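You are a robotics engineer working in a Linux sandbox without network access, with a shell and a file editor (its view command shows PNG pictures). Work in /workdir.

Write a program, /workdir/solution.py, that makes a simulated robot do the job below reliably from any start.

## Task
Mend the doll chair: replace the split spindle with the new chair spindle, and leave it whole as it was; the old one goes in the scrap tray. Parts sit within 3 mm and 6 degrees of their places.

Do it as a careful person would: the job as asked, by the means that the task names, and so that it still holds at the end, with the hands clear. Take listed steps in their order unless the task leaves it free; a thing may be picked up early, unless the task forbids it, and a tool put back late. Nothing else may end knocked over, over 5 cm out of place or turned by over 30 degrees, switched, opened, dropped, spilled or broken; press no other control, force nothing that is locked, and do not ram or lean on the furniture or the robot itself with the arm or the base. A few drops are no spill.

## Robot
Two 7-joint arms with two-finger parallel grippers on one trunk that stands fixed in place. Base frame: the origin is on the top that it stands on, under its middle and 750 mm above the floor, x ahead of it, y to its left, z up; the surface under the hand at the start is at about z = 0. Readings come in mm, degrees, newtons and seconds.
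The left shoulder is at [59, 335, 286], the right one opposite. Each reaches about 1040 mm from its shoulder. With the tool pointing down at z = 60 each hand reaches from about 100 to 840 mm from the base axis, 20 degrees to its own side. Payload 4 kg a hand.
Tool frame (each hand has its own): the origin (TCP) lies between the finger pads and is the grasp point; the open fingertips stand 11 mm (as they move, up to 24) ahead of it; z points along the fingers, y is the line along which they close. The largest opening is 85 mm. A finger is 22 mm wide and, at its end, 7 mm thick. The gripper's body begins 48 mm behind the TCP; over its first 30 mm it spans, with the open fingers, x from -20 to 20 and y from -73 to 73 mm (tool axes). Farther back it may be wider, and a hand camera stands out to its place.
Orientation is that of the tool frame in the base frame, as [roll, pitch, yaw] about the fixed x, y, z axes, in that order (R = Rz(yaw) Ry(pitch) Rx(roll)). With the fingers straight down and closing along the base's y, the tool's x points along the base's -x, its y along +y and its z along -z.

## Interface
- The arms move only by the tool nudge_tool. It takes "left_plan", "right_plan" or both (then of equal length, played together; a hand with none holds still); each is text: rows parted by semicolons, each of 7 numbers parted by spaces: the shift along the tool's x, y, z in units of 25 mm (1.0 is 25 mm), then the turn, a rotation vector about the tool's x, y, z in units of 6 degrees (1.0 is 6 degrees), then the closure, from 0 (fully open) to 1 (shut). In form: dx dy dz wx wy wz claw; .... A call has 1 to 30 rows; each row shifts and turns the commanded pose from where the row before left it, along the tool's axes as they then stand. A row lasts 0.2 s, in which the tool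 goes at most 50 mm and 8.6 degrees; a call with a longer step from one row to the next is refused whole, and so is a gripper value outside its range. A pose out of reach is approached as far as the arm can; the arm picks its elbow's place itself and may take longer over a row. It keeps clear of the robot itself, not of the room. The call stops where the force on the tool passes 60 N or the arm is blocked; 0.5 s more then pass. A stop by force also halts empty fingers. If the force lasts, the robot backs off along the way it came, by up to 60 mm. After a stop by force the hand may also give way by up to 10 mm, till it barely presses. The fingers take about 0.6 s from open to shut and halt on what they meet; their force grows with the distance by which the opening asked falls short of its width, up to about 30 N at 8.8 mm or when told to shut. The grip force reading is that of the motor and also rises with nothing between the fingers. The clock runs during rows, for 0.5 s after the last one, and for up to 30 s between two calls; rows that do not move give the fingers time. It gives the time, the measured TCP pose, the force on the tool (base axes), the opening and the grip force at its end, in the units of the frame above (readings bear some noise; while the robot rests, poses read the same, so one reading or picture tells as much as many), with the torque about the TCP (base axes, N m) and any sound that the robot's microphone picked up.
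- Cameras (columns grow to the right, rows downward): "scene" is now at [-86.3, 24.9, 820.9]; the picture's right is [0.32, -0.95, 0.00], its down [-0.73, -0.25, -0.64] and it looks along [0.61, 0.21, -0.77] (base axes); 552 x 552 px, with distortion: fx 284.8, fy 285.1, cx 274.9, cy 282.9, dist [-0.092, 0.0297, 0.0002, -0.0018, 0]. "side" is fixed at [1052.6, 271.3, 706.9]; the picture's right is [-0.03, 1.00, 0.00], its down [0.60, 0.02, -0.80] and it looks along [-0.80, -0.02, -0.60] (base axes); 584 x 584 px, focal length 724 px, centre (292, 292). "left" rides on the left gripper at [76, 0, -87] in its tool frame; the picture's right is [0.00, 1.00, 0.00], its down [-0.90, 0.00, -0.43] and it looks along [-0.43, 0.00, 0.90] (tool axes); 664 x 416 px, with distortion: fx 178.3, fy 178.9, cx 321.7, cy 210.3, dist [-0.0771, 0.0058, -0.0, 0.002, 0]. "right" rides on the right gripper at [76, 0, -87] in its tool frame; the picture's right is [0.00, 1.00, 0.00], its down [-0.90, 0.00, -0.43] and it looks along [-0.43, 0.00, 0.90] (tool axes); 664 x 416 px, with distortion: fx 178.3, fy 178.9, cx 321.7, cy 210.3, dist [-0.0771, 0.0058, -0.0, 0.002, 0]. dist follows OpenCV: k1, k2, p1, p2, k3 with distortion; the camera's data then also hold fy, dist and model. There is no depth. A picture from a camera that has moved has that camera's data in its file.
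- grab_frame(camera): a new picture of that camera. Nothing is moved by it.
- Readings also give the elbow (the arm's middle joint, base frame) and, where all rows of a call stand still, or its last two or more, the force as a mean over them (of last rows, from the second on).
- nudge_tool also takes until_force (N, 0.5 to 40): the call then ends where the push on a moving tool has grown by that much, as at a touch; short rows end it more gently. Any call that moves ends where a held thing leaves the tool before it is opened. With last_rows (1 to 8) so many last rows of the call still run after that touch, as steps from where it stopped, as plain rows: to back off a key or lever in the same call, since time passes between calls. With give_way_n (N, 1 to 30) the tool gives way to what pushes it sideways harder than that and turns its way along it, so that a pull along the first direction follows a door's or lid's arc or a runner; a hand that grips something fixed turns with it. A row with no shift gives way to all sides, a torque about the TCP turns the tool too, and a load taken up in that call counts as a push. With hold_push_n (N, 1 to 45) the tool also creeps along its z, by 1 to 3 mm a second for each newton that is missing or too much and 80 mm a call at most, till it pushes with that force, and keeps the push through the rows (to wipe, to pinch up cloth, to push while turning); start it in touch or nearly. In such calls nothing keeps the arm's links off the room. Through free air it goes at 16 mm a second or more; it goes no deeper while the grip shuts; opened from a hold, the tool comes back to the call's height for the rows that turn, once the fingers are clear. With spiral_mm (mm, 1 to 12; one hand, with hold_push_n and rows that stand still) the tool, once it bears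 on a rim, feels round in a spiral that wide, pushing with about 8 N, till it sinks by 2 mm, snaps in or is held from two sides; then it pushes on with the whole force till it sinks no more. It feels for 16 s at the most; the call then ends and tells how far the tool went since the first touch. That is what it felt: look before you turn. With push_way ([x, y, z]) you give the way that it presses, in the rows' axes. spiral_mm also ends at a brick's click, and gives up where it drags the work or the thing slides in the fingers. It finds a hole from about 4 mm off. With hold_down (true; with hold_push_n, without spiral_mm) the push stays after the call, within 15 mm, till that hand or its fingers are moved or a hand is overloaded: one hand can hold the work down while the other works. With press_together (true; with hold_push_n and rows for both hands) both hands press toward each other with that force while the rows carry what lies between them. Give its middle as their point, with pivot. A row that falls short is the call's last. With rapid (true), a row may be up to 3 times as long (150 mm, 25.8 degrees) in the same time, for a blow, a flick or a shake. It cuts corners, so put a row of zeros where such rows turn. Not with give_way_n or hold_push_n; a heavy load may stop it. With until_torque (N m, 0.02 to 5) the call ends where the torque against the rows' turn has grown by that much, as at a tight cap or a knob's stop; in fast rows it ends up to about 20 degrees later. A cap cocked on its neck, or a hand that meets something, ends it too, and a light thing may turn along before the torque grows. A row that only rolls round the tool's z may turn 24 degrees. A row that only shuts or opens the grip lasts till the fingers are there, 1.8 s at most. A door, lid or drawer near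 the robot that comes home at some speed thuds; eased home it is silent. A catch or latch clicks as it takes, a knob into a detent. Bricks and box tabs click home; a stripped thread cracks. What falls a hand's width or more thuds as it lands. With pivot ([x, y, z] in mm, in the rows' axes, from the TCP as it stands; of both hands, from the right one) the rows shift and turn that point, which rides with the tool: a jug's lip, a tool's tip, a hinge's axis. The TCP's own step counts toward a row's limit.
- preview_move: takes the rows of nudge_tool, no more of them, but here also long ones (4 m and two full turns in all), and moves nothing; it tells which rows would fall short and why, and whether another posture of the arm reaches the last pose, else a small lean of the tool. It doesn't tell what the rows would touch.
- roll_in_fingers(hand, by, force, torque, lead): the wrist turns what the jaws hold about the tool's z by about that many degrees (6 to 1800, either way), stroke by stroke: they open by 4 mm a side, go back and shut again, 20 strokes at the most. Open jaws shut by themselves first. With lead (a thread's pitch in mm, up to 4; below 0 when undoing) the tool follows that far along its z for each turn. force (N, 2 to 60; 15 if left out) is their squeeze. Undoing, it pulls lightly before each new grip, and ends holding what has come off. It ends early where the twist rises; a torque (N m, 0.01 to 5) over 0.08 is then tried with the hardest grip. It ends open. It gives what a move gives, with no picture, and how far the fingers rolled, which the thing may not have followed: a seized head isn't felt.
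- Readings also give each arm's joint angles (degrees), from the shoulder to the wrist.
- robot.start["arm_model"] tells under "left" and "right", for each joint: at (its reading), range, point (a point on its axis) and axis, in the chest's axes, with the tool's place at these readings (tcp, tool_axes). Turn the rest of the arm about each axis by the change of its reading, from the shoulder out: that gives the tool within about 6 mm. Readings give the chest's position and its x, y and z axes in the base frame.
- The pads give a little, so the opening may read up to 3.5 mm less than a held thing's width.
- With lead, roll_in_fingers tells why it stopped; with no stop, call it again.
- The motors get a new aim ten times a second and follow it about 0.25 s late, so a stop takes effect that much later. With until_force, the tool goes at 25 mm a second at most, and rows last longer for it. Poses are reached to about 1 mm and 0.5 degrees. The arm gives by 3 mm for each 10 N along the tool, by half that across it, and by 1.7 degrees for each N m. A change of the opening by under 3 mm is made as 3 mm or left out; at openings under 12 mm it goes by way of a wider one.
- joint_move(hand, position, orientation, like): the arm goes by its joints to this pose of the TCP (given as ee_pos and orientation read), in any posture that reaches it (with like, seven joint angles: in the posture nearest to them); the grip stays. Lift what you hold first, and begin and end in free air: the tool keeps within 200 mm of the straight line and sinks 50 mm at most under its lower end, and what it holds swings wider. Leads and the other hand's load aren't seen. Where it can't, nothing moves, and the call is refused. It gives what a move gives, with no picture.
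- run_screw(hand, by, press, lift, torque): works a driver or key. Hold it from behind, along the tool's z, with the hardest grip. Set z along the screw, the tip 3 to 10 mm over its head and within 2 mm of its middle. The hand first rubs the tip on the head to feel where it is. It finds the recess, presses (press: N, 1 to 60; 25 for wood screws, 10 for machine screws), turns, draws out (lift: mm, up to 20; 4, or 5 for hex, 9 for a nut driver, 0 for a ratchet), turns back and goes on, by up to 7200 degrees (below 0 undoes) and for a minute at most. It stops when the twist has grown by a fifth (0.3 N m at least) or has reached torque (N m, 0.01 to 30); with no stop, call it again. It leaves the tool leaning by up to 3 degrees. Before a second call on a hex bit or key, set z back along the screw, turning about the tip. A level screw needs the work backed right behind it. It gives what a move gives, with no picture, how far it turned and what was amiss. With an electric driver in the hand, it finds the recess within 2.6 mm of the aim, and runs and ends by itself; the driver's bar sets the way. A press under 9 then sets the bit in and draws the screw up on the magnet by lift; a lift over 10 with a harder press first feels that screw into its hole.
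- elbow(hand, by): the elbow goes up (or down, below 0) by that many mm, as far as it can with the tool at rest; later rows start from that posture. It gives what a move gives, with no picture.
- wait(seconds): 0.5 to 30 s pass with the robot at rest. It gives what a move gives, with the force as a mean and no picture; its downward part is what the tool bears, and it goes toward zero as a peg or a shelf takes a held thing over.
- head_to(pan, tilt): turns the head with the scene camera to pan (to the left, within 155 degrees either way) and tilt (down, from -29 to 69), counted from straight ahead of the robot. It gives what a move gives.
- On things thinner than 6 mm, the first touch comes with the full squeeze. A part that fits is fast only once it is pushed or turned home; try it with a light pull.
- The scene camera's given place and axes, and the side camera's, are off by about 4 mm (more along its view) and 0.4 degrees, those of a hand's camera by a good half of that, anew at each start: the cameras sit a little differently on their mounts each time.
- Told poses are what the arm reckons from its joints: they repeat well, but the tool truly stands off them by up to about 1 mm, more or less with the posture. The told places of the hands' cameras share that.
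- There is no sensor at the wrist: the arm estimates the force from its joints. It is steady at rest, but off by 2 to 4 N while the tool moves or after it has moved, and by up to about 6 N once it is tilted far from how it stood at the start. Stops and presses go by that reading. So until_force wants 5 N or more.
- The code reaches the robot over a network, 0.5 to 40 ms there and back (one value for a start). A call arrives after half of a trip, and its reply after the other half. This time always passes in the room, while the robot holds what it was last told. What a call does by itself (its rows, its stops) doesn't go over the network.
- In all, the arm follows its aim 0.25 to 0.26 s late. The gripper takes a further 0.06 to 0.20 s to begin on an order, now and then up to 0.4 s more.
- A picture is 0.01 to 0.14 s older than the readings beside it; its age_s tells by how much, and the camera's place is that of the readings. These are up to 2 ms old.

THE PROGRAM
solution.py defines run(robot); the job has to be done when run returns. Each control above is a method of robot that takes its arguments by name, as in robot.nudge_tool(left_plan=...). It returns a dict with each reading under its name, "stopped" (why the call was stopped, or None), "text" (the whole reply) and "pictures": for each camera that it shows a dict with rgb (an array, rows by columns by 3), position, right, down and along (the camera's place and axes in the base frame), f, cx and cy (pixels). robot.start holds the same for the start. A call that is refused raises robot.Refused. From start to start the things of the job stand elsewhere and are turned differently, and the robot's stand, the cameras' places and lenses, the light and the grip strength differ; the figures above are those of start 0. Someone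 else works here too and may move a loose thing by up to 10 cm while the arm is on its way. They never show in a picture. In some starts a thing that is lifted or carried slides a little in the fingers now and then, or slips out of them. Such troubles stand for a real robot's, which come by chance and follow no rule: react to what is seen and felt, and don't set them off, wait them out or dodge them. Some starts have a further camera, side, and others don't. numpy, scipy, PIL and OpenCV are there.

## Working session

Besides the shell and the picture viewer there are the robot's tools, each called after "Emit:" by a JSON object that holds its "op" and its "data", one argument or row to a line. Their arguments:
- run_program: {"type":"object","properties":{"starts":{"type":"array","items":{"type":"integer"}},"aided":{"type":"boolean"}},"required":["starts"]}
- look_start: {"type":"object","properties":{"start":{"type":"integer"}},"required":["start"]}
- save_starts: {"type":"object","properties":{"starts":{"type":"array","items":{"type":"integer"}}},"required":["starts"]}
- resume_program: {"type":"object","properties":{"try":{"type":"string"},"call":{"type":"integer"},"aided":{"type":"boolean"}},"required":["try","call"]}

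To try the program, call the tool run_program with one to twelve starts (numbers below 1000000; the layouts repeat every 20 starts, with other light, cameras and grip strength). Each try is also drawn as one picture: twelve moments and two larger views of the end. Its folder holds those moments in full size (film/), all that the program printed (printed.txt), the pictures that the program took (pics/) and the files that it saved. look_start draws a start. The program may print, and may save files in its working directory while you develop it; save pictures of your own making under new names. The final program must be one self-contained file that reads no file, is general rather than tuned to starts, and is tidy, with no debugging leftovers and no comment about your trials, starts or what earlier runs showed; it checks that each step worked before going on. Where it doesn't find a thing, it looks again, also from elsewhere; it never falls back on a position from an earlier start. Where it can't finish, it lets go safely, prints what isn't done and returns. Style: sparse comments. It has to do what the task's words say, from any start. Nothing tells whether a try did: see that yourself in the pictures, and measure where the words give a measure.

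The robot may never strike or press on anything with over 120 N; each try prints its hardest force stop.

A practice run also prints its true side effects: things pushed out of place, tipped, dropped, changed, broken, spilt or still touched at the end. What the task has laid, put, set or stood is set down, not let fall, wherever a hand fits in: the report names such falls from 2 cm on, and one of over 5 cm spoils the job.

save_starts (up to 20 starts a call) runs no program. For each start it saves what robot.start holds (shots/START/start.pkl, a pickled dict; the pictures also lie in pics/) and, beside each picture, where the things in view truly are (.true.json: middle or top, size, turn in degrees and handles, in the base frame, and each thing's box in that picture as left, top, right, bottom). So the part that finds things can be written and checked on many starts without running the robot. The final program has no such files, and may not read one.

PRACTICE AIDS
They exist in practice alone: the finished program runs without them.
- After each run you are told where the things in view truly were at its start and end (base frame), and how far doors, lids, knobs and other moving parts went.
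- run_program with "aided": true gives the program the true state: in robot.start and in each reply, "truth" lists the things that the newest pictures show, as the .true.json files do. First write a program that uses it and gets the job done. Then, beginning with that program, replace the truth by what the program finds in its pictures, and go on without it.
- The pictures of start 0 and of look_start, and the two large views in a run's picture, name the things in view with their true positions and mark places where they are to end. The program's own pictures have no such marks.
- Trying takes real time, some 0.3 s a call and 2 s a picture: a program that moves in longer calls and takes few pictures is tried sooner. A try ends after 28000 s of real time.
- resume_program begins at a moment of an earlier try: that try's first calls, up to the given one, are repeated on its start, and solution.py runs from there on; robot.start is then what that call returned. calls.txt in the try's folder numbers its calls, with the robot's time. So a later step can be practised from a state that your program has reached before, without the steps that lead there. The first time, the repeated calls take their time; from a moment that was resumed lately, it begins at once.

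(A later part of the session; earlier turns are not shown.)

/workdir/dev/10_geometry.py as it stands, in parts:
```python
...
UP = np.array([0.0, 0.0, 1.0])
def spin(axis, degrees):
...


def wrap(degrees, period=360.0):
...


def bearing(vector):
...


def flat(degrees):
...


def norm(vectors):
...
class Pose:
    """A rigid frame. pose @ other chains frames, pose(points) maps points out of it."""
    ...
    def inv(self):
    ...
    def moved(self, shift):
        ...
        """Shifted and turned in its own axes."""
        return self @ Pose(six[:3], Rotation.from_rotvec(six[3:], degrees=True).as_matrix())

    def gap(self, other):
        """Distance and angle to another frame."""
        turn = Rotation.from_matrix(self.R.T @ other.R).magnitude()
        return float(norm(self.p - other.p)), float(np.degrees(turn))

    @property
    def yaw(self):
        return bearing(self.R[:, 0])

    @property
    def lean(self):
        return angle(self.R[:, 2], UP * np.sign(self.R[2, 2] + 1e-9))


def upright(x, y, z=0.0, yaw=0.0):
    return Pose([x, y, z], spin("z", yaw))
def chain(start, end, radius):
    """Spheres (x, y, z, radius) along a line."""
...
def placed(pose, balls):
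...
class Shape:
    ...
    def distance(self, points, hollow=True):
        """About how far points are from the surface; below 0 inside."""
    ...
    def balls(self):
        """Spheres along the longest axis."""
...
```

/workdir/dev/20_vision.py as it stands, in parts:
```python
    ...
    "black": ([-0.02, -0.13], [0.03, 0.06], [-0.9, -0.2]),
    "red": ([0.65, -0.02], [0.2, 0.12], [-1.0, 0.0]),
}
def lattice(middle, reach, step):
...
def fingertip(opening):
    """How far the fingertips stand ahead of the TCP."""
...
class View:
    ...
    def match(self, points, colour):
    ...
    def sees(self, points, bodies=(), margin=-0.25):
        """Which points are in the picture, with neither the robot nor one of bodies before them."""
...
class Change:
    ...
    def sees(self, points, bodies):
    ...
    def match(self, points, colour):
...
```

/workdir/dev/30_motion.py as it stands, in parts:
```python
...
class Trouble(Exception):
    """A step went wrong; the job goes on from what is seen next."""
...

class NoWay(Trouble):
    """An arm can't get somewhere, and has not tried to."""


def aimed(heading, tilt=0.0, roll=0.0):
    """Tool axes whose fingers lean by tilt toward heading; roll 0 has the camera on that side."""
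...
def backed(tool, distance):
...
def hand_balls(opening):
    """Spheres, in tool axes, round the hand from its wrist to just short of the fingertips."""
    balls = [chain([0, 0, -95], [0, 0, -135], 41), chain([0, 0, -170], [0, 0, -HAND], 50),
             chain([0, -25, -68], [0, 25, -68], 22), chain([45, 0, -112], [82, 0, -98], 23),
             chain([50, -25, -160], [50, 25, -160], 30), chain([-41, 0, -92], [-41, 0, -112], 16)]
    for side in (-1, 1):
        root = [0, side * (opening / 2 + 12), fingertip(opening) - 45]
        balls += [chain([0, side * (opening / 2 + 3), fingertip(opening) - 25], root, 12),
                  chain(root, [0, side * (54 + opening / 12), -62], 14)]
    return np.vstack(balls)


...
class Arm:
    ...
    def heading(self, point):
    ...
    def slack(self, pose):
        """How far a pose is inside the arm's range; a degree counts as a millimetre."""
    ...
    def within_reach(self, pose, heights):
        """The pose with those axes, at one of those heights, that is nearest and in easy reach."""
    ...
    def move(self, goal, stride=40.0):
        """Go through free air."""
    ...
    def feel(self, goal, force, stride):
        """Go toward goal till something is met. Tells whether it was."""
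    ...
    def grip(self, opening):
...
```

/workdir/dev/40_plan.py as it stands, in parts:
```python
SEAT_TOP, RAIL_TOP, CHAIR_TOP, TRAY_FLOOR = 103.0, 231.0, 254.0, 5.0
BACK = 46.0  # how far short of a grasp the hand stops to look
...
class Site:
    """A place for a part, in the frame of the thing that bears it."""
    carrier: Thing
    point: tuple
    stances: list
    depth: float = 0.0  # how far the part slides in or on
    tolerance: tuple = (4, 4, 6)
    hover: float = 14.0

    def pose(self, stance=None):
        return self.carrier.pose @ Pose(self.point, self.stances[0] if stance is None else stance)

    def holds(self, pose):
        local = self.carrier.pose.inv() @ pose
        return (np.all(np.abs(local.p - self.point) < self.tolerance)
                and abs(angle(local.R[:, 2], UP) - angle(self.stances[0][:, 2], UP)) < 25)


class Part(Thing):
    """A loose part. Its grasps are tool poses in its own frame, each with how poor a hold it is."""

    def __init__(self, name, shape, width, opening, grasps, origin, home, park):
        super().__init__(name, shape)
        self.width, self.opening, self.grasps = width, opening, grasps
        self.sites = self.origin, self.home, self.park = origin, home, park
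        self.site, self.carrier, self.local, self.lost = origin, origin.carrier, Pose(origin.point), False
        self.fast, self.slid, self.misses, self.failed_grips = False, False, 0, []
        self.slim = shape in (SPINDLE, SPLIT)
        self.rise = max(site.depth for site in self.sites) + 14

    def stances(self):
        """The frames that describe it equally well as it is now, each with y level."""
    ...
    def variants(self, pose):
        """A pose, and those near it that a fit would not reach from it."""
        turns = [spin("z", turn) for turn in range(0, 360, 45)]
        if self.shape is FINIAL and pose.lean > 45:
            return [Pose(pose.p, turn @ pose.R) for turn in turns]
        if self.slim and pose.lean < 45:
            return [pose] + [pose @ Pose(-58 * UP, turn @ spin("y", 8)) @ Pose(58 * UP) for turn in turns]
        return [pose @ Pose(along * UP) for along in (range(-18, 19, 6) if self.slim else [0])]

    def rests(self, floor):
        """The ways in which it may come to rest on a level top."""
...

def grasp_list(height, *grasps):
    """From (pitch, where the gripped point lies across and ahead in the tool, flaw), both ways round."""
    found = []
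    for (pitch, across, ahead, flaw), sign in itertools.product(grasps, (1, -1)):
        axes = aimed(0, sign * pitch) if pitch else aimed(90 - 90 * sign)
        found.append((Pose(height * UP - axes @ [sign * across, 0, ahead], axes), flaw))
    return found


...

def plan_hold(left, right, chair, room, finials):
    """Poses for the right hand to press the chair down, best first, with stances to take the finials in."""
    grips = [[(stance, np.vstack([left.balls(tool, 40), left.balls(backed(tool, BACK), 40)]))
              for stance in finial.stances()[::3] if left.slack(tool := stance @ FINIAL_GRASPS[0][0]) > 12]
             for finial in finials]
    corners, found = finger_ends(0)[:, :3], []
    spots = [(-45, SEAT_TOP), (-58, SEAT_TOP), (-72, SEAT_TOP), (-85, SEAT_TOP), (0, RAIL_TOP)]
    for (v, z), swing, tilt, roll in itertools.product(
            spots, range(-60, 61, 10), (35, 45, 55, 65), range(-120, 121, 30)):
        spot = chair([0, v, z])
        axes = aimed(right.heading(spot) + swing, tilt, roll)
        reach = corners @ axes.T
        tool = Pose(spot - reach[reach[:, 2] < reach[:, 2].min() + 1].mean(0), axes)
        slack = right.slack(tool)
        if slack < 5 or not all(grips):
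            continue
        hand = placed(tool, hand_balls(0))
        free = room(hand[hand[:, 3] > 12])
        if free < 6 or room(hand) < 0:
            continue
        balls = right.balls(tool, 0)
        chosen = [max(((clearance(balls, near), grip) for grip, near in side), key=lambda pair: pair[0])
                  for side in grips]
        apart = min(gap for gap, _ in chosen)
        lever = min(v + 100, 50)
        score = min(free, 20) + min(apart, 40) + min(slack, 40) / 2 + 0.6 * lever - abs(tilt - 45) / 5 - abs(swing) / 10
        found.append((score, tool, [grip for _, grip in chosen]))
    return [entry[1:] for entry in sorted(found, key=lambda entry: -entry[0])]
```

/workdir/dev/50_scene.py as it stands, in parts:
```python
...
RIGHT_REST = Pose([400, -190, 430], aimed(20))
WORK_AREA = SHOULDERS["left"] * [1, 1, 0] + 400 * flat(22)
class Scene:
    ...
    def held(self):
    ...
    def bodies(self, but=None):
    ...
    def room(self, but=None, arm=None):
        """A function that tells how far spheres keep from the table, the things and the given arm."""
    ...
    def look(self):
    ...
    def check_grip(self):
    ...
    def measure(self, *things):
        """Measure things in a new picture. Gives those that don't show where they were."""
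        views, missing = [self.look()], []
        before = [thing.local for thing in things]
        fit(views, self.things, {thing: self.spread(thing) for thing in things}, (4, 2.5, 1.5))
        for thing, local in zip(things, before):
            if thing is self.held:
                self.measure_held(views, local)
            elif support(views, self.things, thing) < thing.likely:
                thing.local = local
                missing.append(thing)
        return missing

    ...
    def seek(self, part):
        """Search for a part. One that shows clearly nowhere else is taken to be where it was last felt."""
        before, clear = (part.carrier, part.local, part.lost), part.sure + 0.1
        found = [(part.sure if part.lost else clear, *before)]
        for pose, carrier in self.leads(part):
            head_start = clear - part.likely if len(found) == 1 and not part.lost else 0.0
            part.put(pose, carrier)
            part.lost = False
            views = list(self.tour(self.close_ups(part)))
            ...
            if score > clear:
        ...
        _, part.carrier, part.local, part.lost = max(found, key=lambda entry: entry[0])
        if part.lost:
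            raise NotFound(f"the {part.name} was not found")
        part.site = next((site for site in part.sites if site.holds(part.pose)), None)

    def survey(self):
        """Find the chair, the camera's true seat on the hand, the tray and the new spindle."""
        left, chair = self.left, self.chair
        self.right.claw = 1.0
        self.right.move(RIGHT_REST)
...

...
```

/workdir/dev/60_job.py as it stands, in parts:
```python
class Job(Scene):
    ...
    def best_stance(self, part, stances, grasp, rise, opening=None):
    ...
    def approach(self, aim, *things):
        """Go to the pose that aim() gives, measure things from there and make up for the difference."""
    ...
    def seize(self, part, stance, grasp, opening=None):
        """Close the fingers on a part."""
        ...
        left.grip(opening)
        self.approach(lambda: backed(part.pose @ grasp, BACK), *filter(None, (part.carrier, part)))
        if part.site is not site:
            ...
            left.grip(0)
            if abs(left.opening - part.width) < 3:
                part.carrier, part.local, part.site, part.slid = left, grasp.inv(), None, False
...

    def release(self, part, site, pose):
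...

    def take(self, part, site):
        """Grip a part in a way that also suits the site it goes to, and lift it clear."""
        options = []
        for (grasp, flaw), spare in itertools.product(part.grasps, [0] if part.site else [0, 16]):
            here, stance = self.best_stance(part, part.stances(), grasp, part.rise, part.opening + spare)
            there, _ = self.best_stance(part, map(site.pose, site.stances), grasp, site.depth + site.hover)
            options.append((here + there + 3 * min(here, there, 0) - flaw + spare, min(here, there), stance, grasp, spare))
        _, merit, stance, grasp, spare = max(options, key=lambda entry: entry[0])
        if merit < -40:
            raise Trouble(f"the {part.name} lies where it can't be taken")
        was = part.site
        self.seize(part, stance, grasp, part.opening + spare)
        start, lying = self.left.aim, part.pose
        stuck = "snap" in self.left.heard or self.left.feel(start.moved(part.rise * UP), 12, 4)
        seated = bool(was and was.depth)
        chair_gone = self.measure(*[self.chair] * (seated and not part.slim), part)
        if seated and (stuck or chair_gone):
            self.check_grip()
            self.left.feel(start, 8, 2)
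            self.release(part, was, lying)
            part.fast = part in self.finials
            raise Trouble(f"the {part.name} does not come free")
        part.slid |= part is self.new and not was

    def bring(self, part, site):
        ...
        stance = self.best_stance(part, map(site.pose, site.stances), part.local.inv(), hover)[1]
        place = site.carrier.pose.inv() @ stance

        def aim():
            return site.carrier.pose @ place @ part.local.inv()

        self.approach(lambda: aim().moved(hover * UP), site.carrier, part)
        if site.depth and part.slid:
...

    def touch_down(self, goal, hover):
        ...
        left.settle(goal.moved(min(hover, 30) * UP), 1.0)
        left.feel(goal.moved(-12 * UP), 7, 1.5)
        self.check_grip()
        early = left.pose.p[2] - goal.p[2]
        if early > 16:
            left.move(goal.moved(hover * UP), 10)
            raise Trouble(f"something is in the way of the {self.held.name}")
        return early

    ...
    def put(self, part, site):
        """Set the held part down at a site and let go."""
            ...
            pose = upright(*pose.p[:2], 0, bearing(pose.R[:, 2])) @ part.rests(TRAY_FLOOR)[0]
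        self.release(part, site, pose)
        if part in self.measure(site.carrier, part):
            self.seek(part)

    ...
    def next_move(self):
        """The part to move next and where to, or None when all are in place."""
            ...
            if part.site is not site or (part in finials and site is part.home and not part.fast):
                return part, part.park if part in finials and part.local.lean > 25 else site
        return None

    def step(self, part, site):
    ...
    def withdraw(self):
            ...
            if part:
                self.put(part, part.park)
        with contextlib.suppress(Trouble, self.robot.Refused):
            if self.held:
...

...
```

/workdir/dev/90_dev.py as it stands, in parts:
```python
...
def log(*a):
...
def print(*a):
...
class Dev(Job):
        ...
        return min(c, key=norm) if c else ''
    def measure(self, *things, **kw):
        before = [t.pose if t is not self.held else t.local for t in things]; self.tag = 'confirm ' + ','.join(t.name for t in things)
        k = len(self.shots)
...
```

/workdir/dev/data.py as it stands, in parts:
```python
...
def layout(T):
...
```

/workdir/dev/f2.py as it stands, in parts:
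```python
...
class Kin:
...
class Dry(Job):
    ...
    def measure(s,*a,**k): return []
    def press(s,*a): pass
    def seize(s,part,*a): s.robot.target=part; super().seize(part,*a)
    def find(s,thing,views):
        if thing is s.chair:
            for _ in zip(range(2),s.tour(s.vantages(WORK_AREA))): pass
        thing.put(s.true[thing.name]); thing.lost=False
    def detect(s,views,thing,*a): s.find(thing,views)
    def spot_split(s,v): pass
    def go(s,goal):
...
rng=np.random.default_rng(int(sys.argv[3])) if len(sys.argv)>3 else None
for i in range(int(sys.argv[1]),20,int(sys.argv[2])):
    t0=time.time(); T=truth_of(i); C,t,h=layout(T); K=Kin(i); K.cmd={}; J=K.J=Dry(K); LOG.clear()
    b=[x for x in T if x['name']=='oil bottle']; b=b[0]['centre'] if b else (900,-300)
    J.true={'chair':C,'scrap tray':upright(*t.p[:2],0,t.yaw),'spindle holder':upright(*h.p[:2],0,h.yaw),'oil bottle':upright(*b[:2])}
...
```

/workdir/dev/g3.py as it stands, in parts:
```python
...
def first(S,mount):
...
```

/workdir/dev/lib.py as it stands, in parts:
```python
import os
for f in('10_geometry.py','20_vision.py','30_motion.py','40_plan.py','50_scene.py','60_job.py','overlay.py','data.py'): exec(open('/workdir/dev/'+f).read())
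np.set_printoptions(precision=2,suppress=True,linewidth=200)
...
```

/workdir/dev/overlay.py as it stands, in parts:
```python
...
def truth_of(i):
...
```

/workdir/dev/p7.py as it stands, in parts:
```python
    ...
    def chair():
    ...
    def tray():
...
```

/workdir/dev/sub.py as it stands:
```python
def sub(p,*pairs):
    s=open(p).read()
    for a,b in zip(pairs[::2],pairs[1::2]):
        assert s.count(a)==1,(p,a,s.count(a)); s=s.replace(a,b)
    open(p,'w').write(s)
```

```bash
cd /workdir/dev; cp [0-9]0_*.py old/ 2>/dev/null; mkdir -p old2; cp [0-9][05]_*.py old2/; grep -n -A14 "DROP" /workdir/runs/030_start62/log.txt | cut -c1-190 | tail -48; cat g3.py; cat g4.py
```

```text
17:DROP finial 82 [477.2 408.9 241.8] chair [-50.2 -47.  241.8]
18-!! Trouble: the finial slipped out of the fingers
19-step 82 144.4 finial  -> (-45, -71, 114.5) w 0.0 [-17  19  -9  93   3  68 -55]
20-  seek finial shot 10
21-  ? detect finial 2 0.06 [431.2 402.1 242.5] 0 e [ -6.2 113.9   1.5]
22-  leads 2 0.61[478. 409. 114.] 0.59[478. 409. 114.] 0.21[478. 394. 114.] 0.15[478. 394. 114.] true [([477.0, 408.0, 115.0], 0, array([-51., -47., 115.])), ([425.0, 516.0, 244.0], 0, array
23-  ? detect finial 2 0.70 [477.6 408.4 114.5] 0 e [-0.6 -0.4  0.5]
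24-step 102 180.5 finial  -> (-45, -71, 114.5) w 39.6 [  -5   18    8   93   -2   70 -137]
25-    16 chair s0.24 d0.9/0.2 e[ 0.6 -0.8  0. ] finia s0.28 d0.1/0.3 e[-0.6 -0.3  0.5]
26-    17 finia* s0.21 d0.3/0.0 e[-0.4 -0.5  0.9]
27-step 117 209.5 finial held -> (-45, -71, 114.5) w 19.5 [13 47  1 83 31 85 35]
28-    18 chair s0.05 d0.0/0.0 e[ 0.6 -0.8  0. ] finia* s0.20 d0.4/0.0 e[-0.8 -0.3  0.5]
29-  ? detect chair 2 True 0.62 [428.3 457.    0. ] 0 e [-0.3 -0.5  0. ] 3s
30-      # 134 245.5 nudge stopped in row 15 (left hand): touch
31-    21 chair s0.19 d0.0/0.0 e[-0.3 -0.5  0. ] finia s0.17 d0.0/0.0 e[ 0.5 -0.7  0.5]
--
39:DROP finial 159 [453.9 511.9 269.8] chair [ 53.5 -28.2 269.8]
40-!! Trouble: the finial slipped out of the fingers
41-step 159 280.9 finial  -> (45, -71, 114.5) w 0.0 [  0  20  35  89 -12  74 -20]
42-  seek finial shot 26
43-  ? detect finial 2 0.05 [424.7 521.7 242.5] 0 e [  29.3   -9.7 -127.5]
44-  leads 2 0.52[456. 512. 114.] 0.51[456. 512. 113.] 0.21[453. 497. 114.] 0.18[456. 497. 114.] true [([502.0, 415.0, 115.0], 0, array([-46., -72., 115.])), ([454.0, 512.0, 115.0], 0, array
45-  ? detect finial 2 0.71 [454.  512.2 114.5] 0 e [-0.  -0.2  0.5]
46-step 179 317.0 finial  -> (45, -71, 114.5) w 39.6 [-34  20 -14  90   5  70 140]
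47-    32 chair s0.25 d0.8/0.0 e[-0.9 -0.7  0. ] finia s0.36 d1.4/0.1 e[-0.5 -0.2  0.5]
48-    33 finia* s0.19 d0.7/0.0 e[-0.9  0.5 -0.1]
49-step 192 342.6 finial held -> (45, -71, 114.5) w 19.5 [-10  57   2  60  17 104  25]
50-!! Trouble: the left hand has no free way
51-step 192 342.6 finial held -> (45, -71, 114.5) w 19.5 [-10  57   2  60  17 104  25]
52-!! Trouble: the left hand has no free way
53-step 192 342.6 finial held -> (45, -71, 114.5) w 19.5 [-10  57   2  60  17 104  25]
# leads offline
exec(open('lib.py').read())
import sys,time
def first(S,mount):
    V=[]
    for s in S[:5]:
        v=view_of(s,mount); v.table=s['table']; V.append(v)
    return V
def changes_of(run,ks,name):
    S=shots('/workdir/runs/'+run); j,v,E=scene_of(S[ks[0]]); part=getattr(j,name)
    j0,_,_=scene_of(S[5]); old=first(S,j.mount); ob=j0.bodies()
    moved=[o for o in j.parts if o is not part and o.site is not o.origin]
    mb=[b for o in moved for b in o.bodies()]+[(o.shape,o.origin.pose()) for o in moved+[part]]
    C=[]
    for k in ks:
        _,v,_=scene_of(S[k]); o=min(old,key=lambda o:o.grip[0].gap(v.grip[0])[0]+o.grip[0].gap(v.grip[0])[1])
        if o.grip[0].gap(v.grip[0])[0]<3: C.append(Change(v,o,ob,mb))
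    return j,part,C,S
if __name__=='__main__':
  for run in ('026_start43','026_start48','026_start51','026_start52'):
    S=shots('/workdir/runs/'+run)
    for name in 'split','new':
        ks=[k for k,s in enumerate(S) if s['tag']=='seek '+name+' spindle'][:14]
        if not ks: continue
        j,part,C,S=changes_of(run,ks,name); C=C[:5]
        T=[(t['centre'],t.get('tilt')) for k in ks for t in S[k]['truth'] if t['name']==('split spindle' if name=='split' else 'chair spindle') and t['centre'][2]<150][:1]
        for n in sorted({min(2,len(C)),len(C)}-{0}):
            t0=time.time(); G=j.guesses(C[:n],part,part.pose.p,350); tried=[]
            for c,p,_ in G:
                if all(norm(p.p-q.p)>50 for _,q in tried): tried.append((c,p))
            print(run,name,n,T,*[f'{c:.2f}{p.p.round()}{p.lean:.0f}' for c,p in tried[:4]],f'{time.time()-t0:.0f}s')
# close-up scores offline
exec(open('lib.py').read())
import sys,time
for run in ('026_start43','026_start48','026_start51','026_start52'):
    S=shots('/workdir/runs/'+run); n=0; seen=[]
    for k,s in enumerate(S[:-1]):
        if not s['tag'].startswith('seek') or S[k+1]['tag']!=s['tag']: continue
        j,v,E=scene_of(s); j2,v2,E2=scene_of(S[k+1]); name=s['tag'].split()[1]; part=getattr(j,name); p2=getattr(j2,name)
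        if part.lost or p2.lost or norm(part.pose.p-p2.pose.p)>.1 or any(norm(part.pose.p-q)<8 for q in seen): continue
        seen.append(part.pose.p)
        T=[np.array(t['centre']) for q in S[k:k+2] for t in q['truth'] if t['name']==('split spindle' if name=='split' else 'chair spindle')]
        t0=time.time(); lead=part.pose.p; part.lost=True
        j.left.readings=s['readings']
        part.lost=False; bonus=part.sure-part.likely
        sc,c,l=j.best_fit([v,v2],part,lead,25); part.carrier,part.local=c,l
        e=min((t-part.pose.p for t in T),key=norm) if T else None
        print(run,k,name,lead.round(),f'score {sc:.2f} sup {support([v,v2],j.things,part):.2f}',part.pose.p.round(),round(part.pose.lean),'e',e,f'{time.time()-t0:.0f}s')
```

```bash
cd /workdir/dev; cat > e2.py <<'EOF'
from sub import sub
sub('30_motion.py',
'''chain([50, -25, -160], [50, 25, -160], 30), chain([-41, 0, -92], [-41, 0, -112], 16)]
    for side in (-1, 1):
        root = [0, side * (opening / 2 + 12), fingertip(opening) - 45]
        balls += [chain([0, side * (opening / 2 + 3), fingertip(opening) - 25], root, 12),
                  chain(root, [0, side * (54 + opening / 12), -62], 14)]''',
'''chain([50, -25, -160], [50, 25, -160], 30)]
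    for side in (-1, 1):
        root = [0, side * (opening / 2 + 12), fingertip(opening) - 45]
        balls += [chain([0, side * (opening / 2 + 3), fingertip(opening) - 25], root, 12),
                  chain(root, [0, side * (54 + opening / 12), -62], 14),
                  chain([-45, side * 7, -91], [-45, side * 7, -111], 13)]''')
sub('40_plan.py',
'''    """A place for a part, in the frame of the thing that bears it."""''',
'''    """A place for a part, in the frame of the thing that bears it, or on the table if there is none."""''',
'''    def pose(self, stance=None):
        return self.carrier.pose @ Pose(self.point, self.stances[0] if stance is None else stance)

    def holds(self, pose):
        local = self.carrier.pose.inv() @ pose
''',
'''    @property
    def frame(self):
        return self.carrier.pose if self.carrier else Pose()

    def pose(self, stance=None):
        return self.frame @ Pose(self.point, self.stances[0] if stance is None else stance)

    def holds(self, pose):
        local = self.frame.inv() @ pose
''',
'''    """A loose part. Its grasps are tool poses in its own frame, each with how poor a hold it is."""
''','''    """A loose part, with the site it comes from, the one it belongs in and one to wait at."""
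''',
'''self.fast, self.slid, self.misses, self.failed_grips = False, False, 0, []''',
'''self.fast, self.slid, self.misses, self.failed_grips, self.stopover = False, False, 0, [], None''')
s=open('40_plan.py').read()
a=s.index('def grasp_list'); b=s.index('def plan_hold')
s=s[:a]+'''def grasp_list(point, *grasps, frame=np.eye(3)):
    """Tool poses in a part's frame, each with how poor a hold it is, with the camera on either side.

    They are given by their pitch from frame's z, where point lies across and ahead in the tool, and that flaw.
    """
    found = []
    for (pitch, across, ahead, flaw), side in itertools.product(grasps, (1, -1)):
        axes = frame @ aimed(0, pitch, 90 - 90 * side)
        found.append((Pose(point - axes @ [side * across, 0, ahead], axes), flaw))
    return found


MAKESHIFT = 50  # a hold this poor is for a stray part, and only to set it down again
FINIAL_GRASPS = grasp_list(0 * UP, (0, 0, 15.5, 0), (25, 0, 18, 50), (45, 0, 21.5, 55), (70, 0, 18.5, 50),
                           (90, 0, 15.5, 50), (110, 0, 18.5, 50), (135, 0, -21.5, 55))
RAIL_GRASPS = grasp_list(0 * UP, (0, 0, 18, 0))
NEW_GRASPS = grasp_list(48 * UP, (0, 0, 8, 0), (45, 7, 20, 40))
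SPLIT_GRASPS = grasp_list(48 * UP, (55, 0, 14, 0), (47, 0, 14, 3), (40, 0, 14, 6), (33, 0, 14, 9))


'''+s[b:]
open('40_plan.py','w').write(s)
EOF
python3 e2.py; python3 - <<'EOF'
exec(open('/workdir/dev/10_geometry.py').read()); exec(open('/workdir/dev/20_vision.py').read()); exec(open('/workdir/dev/30_motion.py').read())
np.set_printoptions(precision=2,suppress=True)
for a in [(0,45,0),(0,45,180),(0,-45,0),(180,45,180),(0,135,0),(0,90,0),(0,0,0),(0,0,180),(180,0,0)]: print(a, 'x',aimed(*a)[:,0],'y',aimed(*a)[:,1],'z',aimed(*a)[:,2])
EOF
```

```text
(0, 45, 0) x [0.71 0.   0.71] y [ 0. -1.  0.] z [ 0.71  0.   -0.71]
(0, 45, 180) x [-0.71 -0.   -0.71] y [-0.  1. -0.] z [ 0.71  0.   -0.71]
(0, -45, 0) x [ 0.71  0.   -0.71] y [ 0. -1. -0.] z [-0.71  0.   -0.71]
(180, 45, 180) x [ 0.71  0.   -0.71] y [ 0. -1. -0.] z [-0.71  0.   -0.71]
(0, 135, 0) x [-0.71  0.    0.71] y [-0. -1.  0.] z [0.71 0.   0.71]
(0, 90, 0) x [-0.  0.  1.] y [-0. -1.  0.] z [1. 0. 0.]
(0, 0, 0) x [1. 0. 0.] y [ 0. -1.  0.] z [ 0.  0. -1.]
(0, 0, 180) x [-1. -0. -0.] y [-0.  1. -0.] z [ 0.  0. -1.]
(180, 0, 0) x [-1.  0.  0.] y [0. 1. 0.] z [-0.  0. -1.]
```

```bash
cd /workdir/dev; cat > e3.py <<'EOF'
from sub import sub
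s=open('40_plan.py').read()
a=s.index('def grasp_list'); b=s.index('def plan_hold')
s=s[:a]+'''def grasp_list(point, *grasps):
    """Tool poses in a part's frame, with the camera on either side, each with how poor a hold it is.

    A grasp is given as its pitch, where point lies across and ahead in the tool, and that flaw.
    """
    found = []
    for (pitch, across, ahead, flaw), side in itertools.product(grasps, (1, -1)):
        axes = aimed(0, pitch, 90 - 90 * side)
        found.append((Pose(point - axes @ [side * across, 0, ahead], axes), flaw))
    return found


def both_ways(grasps, axes=np.eye(3)):
    return [(Pose(R=axes @ spin("z", turn)) @ tool, flaw) for turn in (0, 180) for tool, flaw in grasps]


MAKESHIFT = 50  # a hold this poor serves only to move a part from one level top to another
FINIAL_GRASPS = grasp_list(0 * UP, (0, 0, 15.5, 0), (25, 0, 18.5, 50), (45, 0, 21.5, 55), (70, 0, 18.5, 50),
                           (90, 0, 15.5, 50), (110, 0, 18.5, 50), (135, 0, 21.5, 55))
FINIAL_GRASPS += both_ways(grasp_list(0 * UP, (0, 0, 15.5, 60), (25, 0, 18.5, 62), (45, 0, 21.5, 70)),
                           spin("y", 90) @ spin("z", 90))
RAIL_GRASPS = grasp_list(0 * UP, (0, 0, 18, 0))
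RAIL_GRASPS += both_ways(grasp_list([-35, 0, 0], (0, 0, 18, 50)) + grasp_list([-62, 0, 3], (45, 0, 18, 60)))
LYING_GRASPS = [grasp for along in (0, 24, 48) for grasp in grasp_list(
    along * UP, (90, 0, 19.5, 50 + along / 4), (65, 7, 20, 55 + along / 4), (45, 7, 20, 60 + along / 4))]
NEW_GRASPS = grasp_list(48 * UP, (0, 0, 8, 0), (45, 7, 20, 40)) + LYING_GRASPS
SPLIT_GRASPS = grasp_list(48 * UP, (55, 0, 14, 0), (47, 0, 14, 3), (40, 0, 14, 6), (33, 0, 14, 9)) + LYING_GRASPS


'''+s[b:]
open('40_plan.py','w').write(s)
sub('40_plan.py','''        return [pose @ Pose(along * UP) for along in (range(-18, 19, 6) if self.slim else [0])]
''','''        if not self.slim:
            return [pose]
        aside = flat(bearing(pose.R[:, 2]) + 90)
        return [(pose @ Pose(along * UP)).moved(shift * aside) for along in (-12, 0, 12) for shift in range(-12, 13, 6)]
''')
sub('20_vision.py','''    "red": (''','''    "table": ([0.0, 0.0], [0.03, 0.05], [-0.3, 0.2]),
    "red": (''')
sub('50_scene.py','''    def survey(self):''','''    def clear_spot(self, part):
        """The middle of a wide patch of bare table within easy reach."""
        grid = lattice(WORK_AREA, 400, 10)
        spots, bare = grid.reshape(-1, 3), np.zeros(grid.size // 3, np.uint8)
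        for view in self.first_views:
            some = view.sees(spots, self.first_bodies)
            bare[some] |= view.match(spots[some], "table") > 0.5
        width = 10 * cv2.distanceTransform(np.pad(bare.reshape(grid.shape[:2]), 1), cv2.DIST_L2, 5)[1:-1, 1:-1]
        gaps = np.min([shape.distance(pose.inv()(spots)) for shape, pose in self.bodies(part)], 0)
        stretch = np.abs(norm((spots - self.left.shoulder)[:, :2]) - 450)
        return spots[np.argmax(np.minimum(np.minimum(width.ravel(), gaps - 30), 130) - stretch / 4)]

    def survey(self):''')
sub('60_job.py','''    def take(self, part, site):
        """Grip a part in a way that also suits the site it goes to, and lift it clear."""
        options = []
        for (grasp, flaw), spare in itertools.product(part.grasps, [0] if part.site else [0, 16]):
            here, stance = self.best_stance(part, part.stances(), grasp, part.rise, part.opening + spare)
            there, _ = self.best_stance(part, map(site.pose, site.stances), grasp, site.depth + site.hover)
            options.append((here + there + 3 * min(here, there, 0) - flaw + spare, min(here, there), stance, grasp, spare))
        _, merit, stance, grasp, spare = max(options, key=lambda entry: entry[0])
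        if merit < -40:
            raise Trouble(f"the {part.name} lies where it can't be taken")
        was = part.site
        self.seize(part, stance, grasp, part.opening + spare)
        start, lying = self.left.aim, part.pose
        stuck = "snap" in self.left.heard or self.left.feel(start.moved(part.rise * UP), 12, 4)
        seated = bool(was and was.depth)
        chair_gone''','''    def stopovers(self, part):
        """Sites where a stray part can be set down and taken anew, the best first."""
        sites = [] if part.park.depth else [part.park]
        if part.site is None:
            spot, rest = self.clear_spot(part), part.rests(0)[0]
            inward = self.left.heading(spot) + 180
            stances = [spin("z", inward + skew) @ rest.R @ spin("z", roll)
                       for skew in range(-60, 61, 30) for roll in (0, 180)]
            sites.append(Site(None, spot + rest.p, stances, hover=40))
        return sites

    def choose_grasp(self, part, site):
        """The stance, grasp and opening to take a part with, and the site that this hold suits."""
        options, stray = [], part.site not in part.sites
        goals = [site] + (self.stopovers(part) if stray else [])
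        for (grasp, flaw), spare in itertools.product(part.grasps, [0, 16] if stray else [0]):
            if flaw >= MAKESHIFT and not stray:
                continue
            here, stance = self.best_stance(part, part.stances(), grasp, part.rise, part.opening + spare)
            for detour, goal in enumerate(goals):
                if here > -40 and (flaw < MAKESHIFT or not goal.depth):
                    there, _ = self.best_stance(part, map(goal.pose, goal.stances), grasp, goal.depth + goal.hover)
                    score = here + there + 3 * min(here, there, 0) - flaw + spare - 40 * detour
                    options += [(score, stance, grasp, part.opening + spare, goal)] * bool(there > -40)
        if not options:
            raise Unreachable(f"the {part.name} lies where it can't be taken")
        return max(options, key=lambda entry: entry[0])[1:]

    def take(self, part, site):
        """Grip a part for its way to a site, and lift it clear."""
        left, seated = self.left, bool(part.site and part.site.depth)
        was, (stance, grasp, opening, goal) = part.site, self.choose_grasp(part, site)
        self.seize(part, stance, grasp, opening)
        part.stopover = None if goal is site else goal
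        start, lying = left.aim, part.pose
        clear = start.moved(part.rise * UP) if was in part.sites else backed(start.moved(10 * UP), BACK)
        stuck = "snap" in left.heard or left.feel(clear, 12, 4)
        chair_gone''',
'''            self.left.feel(start, 8, 2)
            self.release(part, was, lying)''','''            left.feel(start, 8, 2)
            self.release(part, was, lying)''',
'part.slid |= part is self.new and not was','part.slid |= part is self.new and not seated',
'if abs(left.opening - part.width) < 3:','if -3 < left.opening - part.width < 4:',
'''        place = site.carrier.pose.inv() @ stance

        def aim():
            return site.carrier.pose @ place @ part.local.inv()

        self.approach(lambda: aim().moved(hover * UP), site.carrier, part)''','''        place = site.frame.inv() @ stance

        def aim():
            return site.frame @ place @ part.local.inv()

        self.approach(lambda: aim().moved(hover * UP), site.carrier, part)''',
'''self.approach(lambda: backed(part.pose @ grasp, BACK), *filter(None, (part.carrier, part)))''',
'''self.approach(lambda: backed(part.pose @ grasp, BACK), part.carrier, part)''',
'''        left.feel(goal.moved(-12 * UP), 7, 1.5)
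        self.check_grip()
        early = left.pose.p[2] - goal.p[2]
        if early > 16:
            left.move(goal.moved(hover * UP), 10)
            raise Trouble(f"something is in the way of the {self.held.name}")''',
'''        met = left.feel(goal.moved(-20 * UP), 7, 1.5)
        self.check_grip()
        early = left.pose.p[2] - goal.p[2]
        if early > 16 or not met:
            left.move(goal.moved(hover * UP), 10)
            raise Trouble(f"the {self.held.name} can't be set down there")''',
'''                return part, part.park if part in finials and part.local.lean > 25 else site''','''                return part, site''',
'''        if part.lost:
            self.seek(part)
        elif part is self.held and part is self.new and part.slid:''','''        if part.lost:
            self.seek(part)
            for other in self.parts:
                if other is not part and other.site is other.park and other.carrier is self.chair:
                    self.seek(other)
        elif part is self.held and part.stopover:
            self.put(part, part.stopover)
        elif part is self.held and part is self.new and part.slid:''',
'''        self.release(part, site, pose)
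        if part in self.measure(site.carrier, part):''','''        self.release(part, site, pose)
        part.stopover = None
        if part in self.measure(site.carrier, part):''',
'''                self.put(part, part.park)
        with''','''                self.put(part, part.stopover or part.park)
        with''')
sub('50_scene.py','''        views, missing = [self.look()], []
''','''        views, missing, things = [self.look()], [], list(filter(None, things))
''')
sub('30_motion.py','''class NoWay(Trouble):''','''class Unreachable(Trouble):
    """No grasp suits a part as it lies."""
    weight = 4


class NoWay(Trouble):''')
sub('90_dev.py','''    def measure(self, *things, **kw):
''','''    def choose_grasp(self, part, site):
        t0 = time.process_time(); r = super().choose_grasp(part, site)
        if part.site not in part.sites:
            k = next(i for i, g in enumerate(part.grasps) if g[0] is r[1]); tool = r[0] @ r[1]; room = self.room(but=part)
            log('  ? detect: grasp', part.name, 'at', self.chair.pose.inv()(part.pose.p).round(), 'no', k, 'lean', round(tool.lean), 'open', r[2], 'to', np.round(r[3].point), 'free', round(room(placed(tool, hand_balls(r[2]))), 1), f'{time.process_time() - t0:.0f}s')
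        return r
    def measure(self, *things, **kw):
        things = list(filter(None, things))
''')
EOF
python3 e3.py; cat sub.py; export OMP_NUM_THREADS=1; (timeout 550 python3 f2.py 0 4 > o0.txt 2>&1 &  timeout 550 python3 f2.py 1 4 > o1.txt 2>&1; wait); cat o0.txt o1.txt
```

```text
def sub(p,*pairs):
    s=open(p).read()
    for a,b in zip(pairs[::2],pairs[1::2]):
        assert s.count(a)==1,(p,a,s.count(a)); s=s.replace(a,b)
    open(p,'w').write(s)
Trouble: the finial can't be set down there
Trouble: the finial can't be set down there
Trouble: the finial can't be set down there
Trouble: the finial can't be set down there
Trouble: the finial can't be set down there
Trouble: the finial can't be set down there
Trouble: the finial can't be set down there
Trouble: the finial can't be set down there
Trouble: the finial can't be set down there
Trouble: the finial can't be set down there
Trouble: the finial can't be set down there
Trouble: the finial can't be set down there
Trouble: the finial can't be set down there
Trouble: the finial can't be set down there
Trouble: the finial can't be set down there
Not done: the finial is not in its place.
Not done: a finial is not snapped on.
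Not done: the split spindle is not in its place.
Not done: the new spindle is not in its place.
0 rows 871 slack 8.8 tolls [11. 13. 13.]  [554. 246.   0.] 54
Trouble: the finial can't be set down there
Trouble: the finial can't be set down there
Trouble: the finial can't be set down there
Trouble: the finial can't be set down there
Trouble: the finial can't be set down there
Trouble: the finial can't be set down there
Trouble: the finial can't be set down there
Trouble: the finial can't be set down there
Trouble: the finial can't be set down there
Trouble: the finial can't be set down there
Trouble: the finial can't be set down there
Trouble: the finial can't be set down there
Trouble: the finial can't be set down there
Trouble: the finial can't be set down there
Trouble: the finial can't be set down there
Not done: the finial is not in its place.
Not done: a finial is not snapped on.
Not done: the split spindle is not in its place.
Not done: the new spindle is not in its place.
4 rows 892 slack -5.4 tolls [11. 13. 13.] survey find tour go go travel [369. 397. 451.] lean 0 [ -11.    1.    0.   79.   -0.  100. -160.] [630. 265.   0.] 117
Trouble: the finial can't be set down there
Trouble: the finial can't be set down there
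Trouble: the finial can't be set down there
Trouble: the finial can't be set down there
Trouble: the finial can't be set down there
Trouble: the finial can't be set down there
Trouble: the finial can't be set down there
Trouble: the finial can't be set down there
Trouble: the finial can't be set down there
Trouble: the finial can't be set down there
Trouble: the finial can't be set down there
Trouble: the finial can't be set down there
Trouble: the finial can't be set down there
Trouble: the finial can't be set down there
Trouble: the finial can't be set down there
Not done: the finial is not in its place.
Not done: a finial is not snapped on.
Not done: the split spindle is not in its place.
Not done: the new spindle is not in its place.
8 rows 870 slack -2.5 tolls [ 3. 11. 13.] survey find tour go go travel [254. 286. 505.] lean 0 [ 14. -13.   0.  80.   0. 112. 158.] [459. 407.   0.] 58
Trouble: the finial can't be set down there
Trouble: the finial can't be set down there
Trouble: the finial can't be set down there
Trouble: the finial can't be set down there
Trouble: the finial can't be set down there
Trouble: the finial can't be set down there
Trouble: the finial can't be set down there
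Trouble: the finial can't be set down there
Trouble: the finial can't be set down there
Trouble: the finial can't be set down there
Trouble: the finial can't be set down there
Trouble: the finial can't be set down there
Trouble: the finial can't be set down there
Trouble: the finial can't be set down there
Trouble: the finial can't be set down there
Not done: the finial is not in its place.
Not done: a finial is not snapped on.
Not done: the split spindle is not in its place.
Not done: the new spindle is not in its place.
12 rows 877 slack 4.9 tolls [ 1. 11. 13.]  [235. 566.   0.] 65
Trouble: the finial can't be set down there
Trouble: the finial can't be set down there
Trouble: the finial can't be set down there
Trouble: the finial can't be set down there
Trouble: the finial can't be set down there
Trouble: the finial can't be set down there
Trouble: the finial can't be set down there
Trouble: the finial can't be set down there
Trouble: the finial can't be set down there
Trouble: the finial can't be set down there
Trouble: the finial can't be set down there
Trouble: the finial can't be set down there
Trouble: the finial can't be set down there
Trouble: the finial can't be set down there
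Trouble: the finial can't be set down there
Not done: the finial is not in its place.
Not done: a finial is not snapped on.
Not done: the split spindle is not in its place.
Not done: the new spindle is not in its place.
16 rows 865 slack -11.2 tolls [ 8. 11. 13.] survey find tour go go travel [290. 359. 471.] lean 1 [  -6.  -10.    0.   85.    0.  105. -166.] [598. 357.   0.] 1
Trouble: the finial can't be set down there
Trouble: the finial can't be set down there
Trouble: the finial can't be set down there
Trouble: the finial can't be set down there
Trouble: the finial can't be set down there
Trouble: the finial can't be set down there
Trouble: the finial can't be set down there
Trouble: the finial can't be set down there
Trouble: the finial can't be set down there
Trouble: the finial can't be set down there
Trouble: the finial can't be set down there
Trouble: the finial can't be set down there
Trouble: the finial can't be set down there
Trouble: the finial can't be set down there
Trouble: the finial can't be set down there
Not done: the finial is not in its place.
Not done: a finial is not snapped on.
Not done: the split spindle is not in its place.
Not done: the new spindle is not in its place.
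1 rows 870 slack -3.8 tolls [11. 13. 13.] survey find tour go go travel [246. 293. 493.] lean 0 [ 13. -14.   0.  84.   0. 110. 159.] [550. 231.   0.] 59
Trouble: the finial can't be set down there
Trouble: the finial can't be set down there
Trouble: the finial can't be set down there
Trouble: the finial can't be set down there
Trouble: the finial can't be set down there
Trouble: the finial can't be set down there
Trouble: the finial can't be set down there
Trouble: the finial can't be set down there
Trouble: the finial can't be set down there
Trouble: the finial can't be set down there
Trouble: the finial can't be set down there
Trouble: the finial can't be set down there
Trouble: the finial can't be set down there
Trouble: the finial can't be set down there
Trouble: the finial can't be set down there
Not done: the finial is not in its place.
Not done: a finial is not snapped on.
Not done: the split spindle is not in its place.
Not done: the new spindle is not in its place.
5 rows 884 slack -12.9 tolls [12. 13. 13.] feel [297. 372.   0.] lean 0 [  -9.   36.    0. -215.    0.   -1.   62.] [575. 416.   0.] -8
Trouble: the finial can't be set down there
Trouble: the finial can't be set down there
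Trouble: the finial can't be set down there
Trouble: the finial can't be set down there
Trouble: the finial can't be set down there
Trouble: the finial can't be set down there
Trouble: the finial can't be set down there
Trouble: the finial can't be set down there
Trouble: the finial can't be set down there
Trouble: the finial can't be set down there
Trouble: the finial can't be set down there
Trouble: the finial can't be set down there
Trouble: the finial can't be set down there
Trouble: the finial can't be set down there
Trouble: the finial can't be set down there
Not done: the finial is not in its place.
Not done: a finial is not snapped on.
Not done: the split spindle is not in its place.
Not done: the new spindle is not in its place.
9 rows 887 slack -6.6 tolls [11. 13. 13.] survey find tour go go travel [272. 373. 497.] lean 0 [ -10.  -11.    0.   81.   -0.  110. -162.] [497. 199.   0.] 28
Trouble: the finial can't be set down there
Trouble: the finial can't be set down there
Trouble: the finial can't be set down there
Trouble: the finial can't be set down there
Trouble: the finial can't be set down there
Trouble: the finial can't be set down there
Trouble: the finial can't be set down there
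Trouble: the finial can't be set down there
Trouble: the finial can't be set down there
Trouble: the finial can't be set down there
Trouble: the finial can't be set down there
Trouble: the finial can't be set down there
Trouble: the finial can't be set down there
Trouble: the finial can't be set down there
Trouble: the finial can't be set down there
Not done: the finial is not in its place.
Not done: a finial is not snapped on.
Not done: the split spindle is not in its place.
Not done: the new spindle is not in its place.
13 rows 879 slack -11.8 tolls [11. 13. 13.] survey find tour go go travel [296. 355. 470.] lean 0 [  -5.   -9.    0.   85.   -0.  104. -167.] [572. 313.   0.] 54
Trouble: the finial can't be set down there
Trouble: the finial can't be set down there
Trouble: the finial can't be set down there
Trouble: the finial can't be set down there
Trouble: the finial can't be set down there
Trouble: the finial can't be set down there
Trouble: the finial can't be set down there
Trouble: the finial can't be set down there
Trouble: the finial can't be set down there
Trouble: the finial can't be set down there
Trouble: the finial can't be set down there
Trouble: the finial can't be set down there
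Trouble: the finial can't be set down there
Trouble: the finial can't be set down there
Trouble: the finial can't be set down there
Not done: the finial is not in its place.
Not done: a finial is not snapped on.
Not done: the split spindle is not in its place.
Not done: the new spindle is not in its place.
17 rows 882 slack -3.5 tolls [11. 13. 13.] survey find tour go go travel [248. 291. 506.] lean 0 [ 13. -14.   0.  81.   0. 112. 159.] [504. 347.   0.] 54
```

```bash
cd /workdir/dev; python3 - <<'EOF'
from sub import sub
sub('f2.py',"    def press(s,*a): pass\n","""    def press(s,*a): pass
    def touch_down(s,goal,hover): s.left.move(goal.moved(min(hover,30)*UP)); s.left.move(goal); return 0.0
    def clear_spot(s,part):
        grid=lattice(WORK_AREA,400,10); spots=grid.reshape(-1,3)
        gaps=np.min([shape.distance(pose.inv()(spots)) for shape,pose in s.bodies(part)],0)
        return spots[np.argmax(np.minimum(np.minimum(spots[:,1]-150,gaps-30),130)-np.abs(norm((spots-s.left.shoulder)[:,:2])-450)/4)]
""","for i in range(int(sys.argv[1]),20,int(sys.argv[2])):","for i in range(int(sys.argv[1]),20,int(sys.argv[2])) if __name__=='__main__' else ():")
EOF
cat > f3.py <<'EOF'
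# kinematic test of the recovery from random stray poses: f3.py seed count [part names]
import sys
__name__='x'; argv=sys.argv; sys.argv=argv[:1]; exec(open('f2.py').read()); sys.argv=argv
rng=np.random.default_rng(int(sys.argv[1])); names=sys.argv[3:] or ['finial','rail','split','new']
for n in range(int(sys.argv[2])):
    i=int(rng.integers(20)); T=truth_of(i); C,t,h=layout(T); K=Kin(i); K.cmd={}; J=K.J=Dry(K)
    b=[x for x in T if x['name']=='oil bottle']; b=b[0]['centre'] if b else (900,-300)
    for th,p in zip(J.fixtures,(C,upright(*t.p[:2],0,t.yaw),upright(*h.p[:2],0,h.yaw),upright(*b[:2]))): th.put(p); th.lost=False
    J.right.claw=1.; J.right.move(RIGHT_REST); J.left.grip(40); J.go(J.left.within_reach(Pose(C.p,aimed(J.left.heading(C.p))),[400]))
    name=names[n%len(names)]; back=bool(rng.integers(2)); part=J.finials[1] if name=='finial' else getattr(J,name)
    def at(p,site): p.site=site; p.put(site.pose() if site.carrier is not J.tray else J.tray.pose@upright(0,0,0,90)@p.rests(5)[0],site.carrier); p.fast=False
    for f in J.finials: at(f,f.park)
    if name!='finial' or back: at(J.rail,J.rail.park)
    if name=='new' or (back and name!='split'): at(J.split,J.split.home)
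    if back and name in('finial','rail'): at(J.new,J.socket)
    if back and name=='finial': at(J.rail,J.rail.home)
    room=J.room(but=part)
    while True:
        seat=rng.random()<(.5 if name in('finial','rail') else .25)
        p=C([rng.uniform(-72,72),rng.uniform(-114,15),0]) if seat else C([0,-30,0])+flat(rng.uniform(0,360))*rng.uniform(60,190)
        rests=part.rests(SEAT_TOP*seat); rest=rests[rng.integers(2) if name=='finial' else 0]
        pose=upright(*p[:2],0,C.yaw+rng.normal()*20 if name=='rail' else rng.uniform(0,360))@rest
        core=placed(pose,part.shape.balls()); core[:,3]=part.shape.half.min()-1
        if room(core)>0 and J.left.slack(Pose(pose.p+[0,0,30],aimed(J.left.heading(pose.p))))>0: break
    part.put(pose,J.chair if seat else None); part.site=None
    out=[]; t0=time.time(); K.worst=99; err=''
    goal=J.next_move()[1]
    try:
        for _ in range(9):
            m=J.next_move()
            if not m or m[0] is not part: break
            J.step(*m); out.append(f'{J.left.aim.lean:.0f}'+('' if J.held else 'L' if not part.site.carrier else 'P' if part.site is part.park and goal is not part.park else '.'))
        else: err='LOOP'
    except Trouble as e: err=str(e)
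    print('FAIL' if err else 'ok  ',i,name,'back' if back else 'out ',C.inv()(pose.p).round(),'lean',round(pose.lean),'yaw',round(wrap(bearing(pose.R[:,2] if pose.lean>45 else pose.R[:,0])-C.yaw)),' '.join(out),err,'slack',round(K.worst),f'{time.time()-t0:.0f}s',flush=True)
EOF
export OMP_NUM_THREADS=1; (timeout 550 python3 f2.py 0 3 > o0.txt 2>&1 &  timeout 550 python3 f3.py 1 40 > o1.txt 2>&1; wait); cut -c1-170 o0.txt | head -20; cat o1.txt | head -50
```

```text
0 rows 812 slack 8.8 tolls [11. 12. 13.]  [554. 246.   0.] 54
3 rows 825 slack 1.9 tolls [11. 12. 13.]  [535. 384.   0.] 4
6 rows 810 slack 3.4 tolls [11. 12. 13.]  [502. 222.   0.] 95
9 rows 837 slack -6.6 tolls [11. 12. 13.] survey find tour go go travel [272. 373. 497.] lean 0 [ -10.  -11.    0.   81.   -0.  110. -162.] [497. 199.   0.] 28
12 rows 824 slack 1.9 tolls [11. 12. 13.]  [235. 566.   0.] 65
15 rows 821 slack 1.9 tolls [11. 12. 13.]  [554. 336.   0.] 6
18 rows 830 slack 8.7 tolls [11. 12. 13.]  [590. 342.   0.] 30
ok   9 finial back [168.  44.  10.] lean 90 yaw 124   slack 99 0s
ok   6 rail out  [   7. -110.  116.] lean 0 yaw 1 0 0.  slack 20 0s
ok   16 split back [-21.  91.   7.] lean 90 yaw -8 25 19.  slack 10 1s
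ok   10 new back [-52.  51.   7.] lean 90 yaw -14 25 25L 45 45 45.  slack 4 1s
ok   19 finial out  [ 44. -89. 113.] lean 90 yaw -61 20 70.  slack 9 1s
FAIL 1 rail back [-34.  59.  13.] lean 0 yaw 1 45 45P the left hand has no free way slack 9 0s
ok   17 split back [-104. -183.    7.] lean 90 yaw 0 25 19.  slack 15 1s
ok   12 new out  [  7. 106.   7.] lean 90 yaw -56 45 45 45.  slack 8 1s
ok   9 finial out  [-57. -32. 113.] lean 90 yaw 109 20 20L 45 45.  slack 8 2s
FAIL 0 rail back [ 38. -24. 116.] lean 0 yaw 1  the crest rail lies where it can't be taken slack 99 0s
FAIL 2 split out  [-105.   -9.    7.] lean 90 yaw 68  the split spindle lies where it can't be taken slack 99 0s
ok   11 new out  [-153. -136.    7.] lean 90 yaw -74 45 45 45.  slack 8 1s
ok   3 finial back [ 49. -64. 113.] lean 90 yaw -13   slack 99 0s
FAIL 0 rail back [-69.  42.  13.] lean 0 yaw 5 45 45P the left hand has no free way slack 9 0s
ok   13 split back [13. 79.  7.] lean 90 yaw 127 25 19.  slack 8 0s
ok   0 new out  [ 165. -114.    7.] lean 90 yaw 140 0 0L 45 45 45.  slack 14 1s
ok   10 finial back [178. -77.  10.] lean 90 yaw -16   slack 99 0s
ok   13 rail back [ -62. -201.   13.] lean 0 yaw 5 0 0.  slack 15 0s
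ok   1 split out  [-128. -155.    7.] lean 90 yaw -178 0 6.  slack 16 1s
ok   10 new back [-35.  80.   7.] lean 90 yaw 135 0 0L 45 45 45.  slack 4 1s
ok   9 finial back [53. 69. 10.] lean 90 yaw -47   slack 99 0s
ok   9 rail back [  70. -114.  116.] lean 0 yaw -33 0 0.  slack 20 0s
ok   9 split out  [-165.  -29.    7.] lean 90 yaw 68 0 6.  slack 20 1s
FAIL 2 new out  [155. -75.   7.] lean 90 yaw 7 0 0L the new spindle lies where it can't be taken slack 23 1s
ok   18 finial back [15. 51. 10.] lean 90 yaw 105   slack 99 0s
ok   9 rail out  [ -17. -209.   13.] lean 0 yaw -10 0 0.  slack 20 0s
ok   12 split out  [ -8. 112.   7.] lean 90 yaw 72 25 19.  slack 10 1s
ok   3 new out  [151. -97.   7.] lean 90 yaw -11 0 0L 45 45 45.  slack 10 1s
ok   13 finial out  [-16. -35. 114.] lean 90 yaw 36 45 45L 45 45.  slack 5 2s
ok   12 rail out  [124.  58.  13.] lean 0 yaw 15 0 0.  slack 24 0s
ok   19 split out  [-155.   23.    7.] lean 90 yaw -138 0 6.  slack 12 1s
ok   0 new back [  8. -40. 110.] lean 90 yaw -7 0 0L 45 45 45.  slack 14 1s
ok   7 finial back [-20. -43. 114.] lean 90 yaw -42   slack 99 0s
ok   18 rail back [ -33. -202.   13.] lean 0 yaw 3 0 0.  slack 12 0s
ok   3 split out  [-104.  110.    7.] lean 90 yaw 71 0 6.  slack 18 1s
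ok   18 new out  [  99. -173.    7.] lean 90 yaw 19 45 45 45.  slack 8 0s
ok   11 finial out  [-80.  97.  10.] lean 90 yaw -33 20 20L 45 45.  slack 8 3s
FAIL 10 rail back [ 15. -20. 116.] lean 0 yaw 1  the crest rail lies where it can't be taken slack 99 0s
ok   14 split back [174. -65.   7.] lean 90 yaw -91 0 6.  slack 4 1s
ok   6 new out  [-61. 121.   7.] lean 90 yaw 86 0 0L 45 45 45.  slack 4 1s
```

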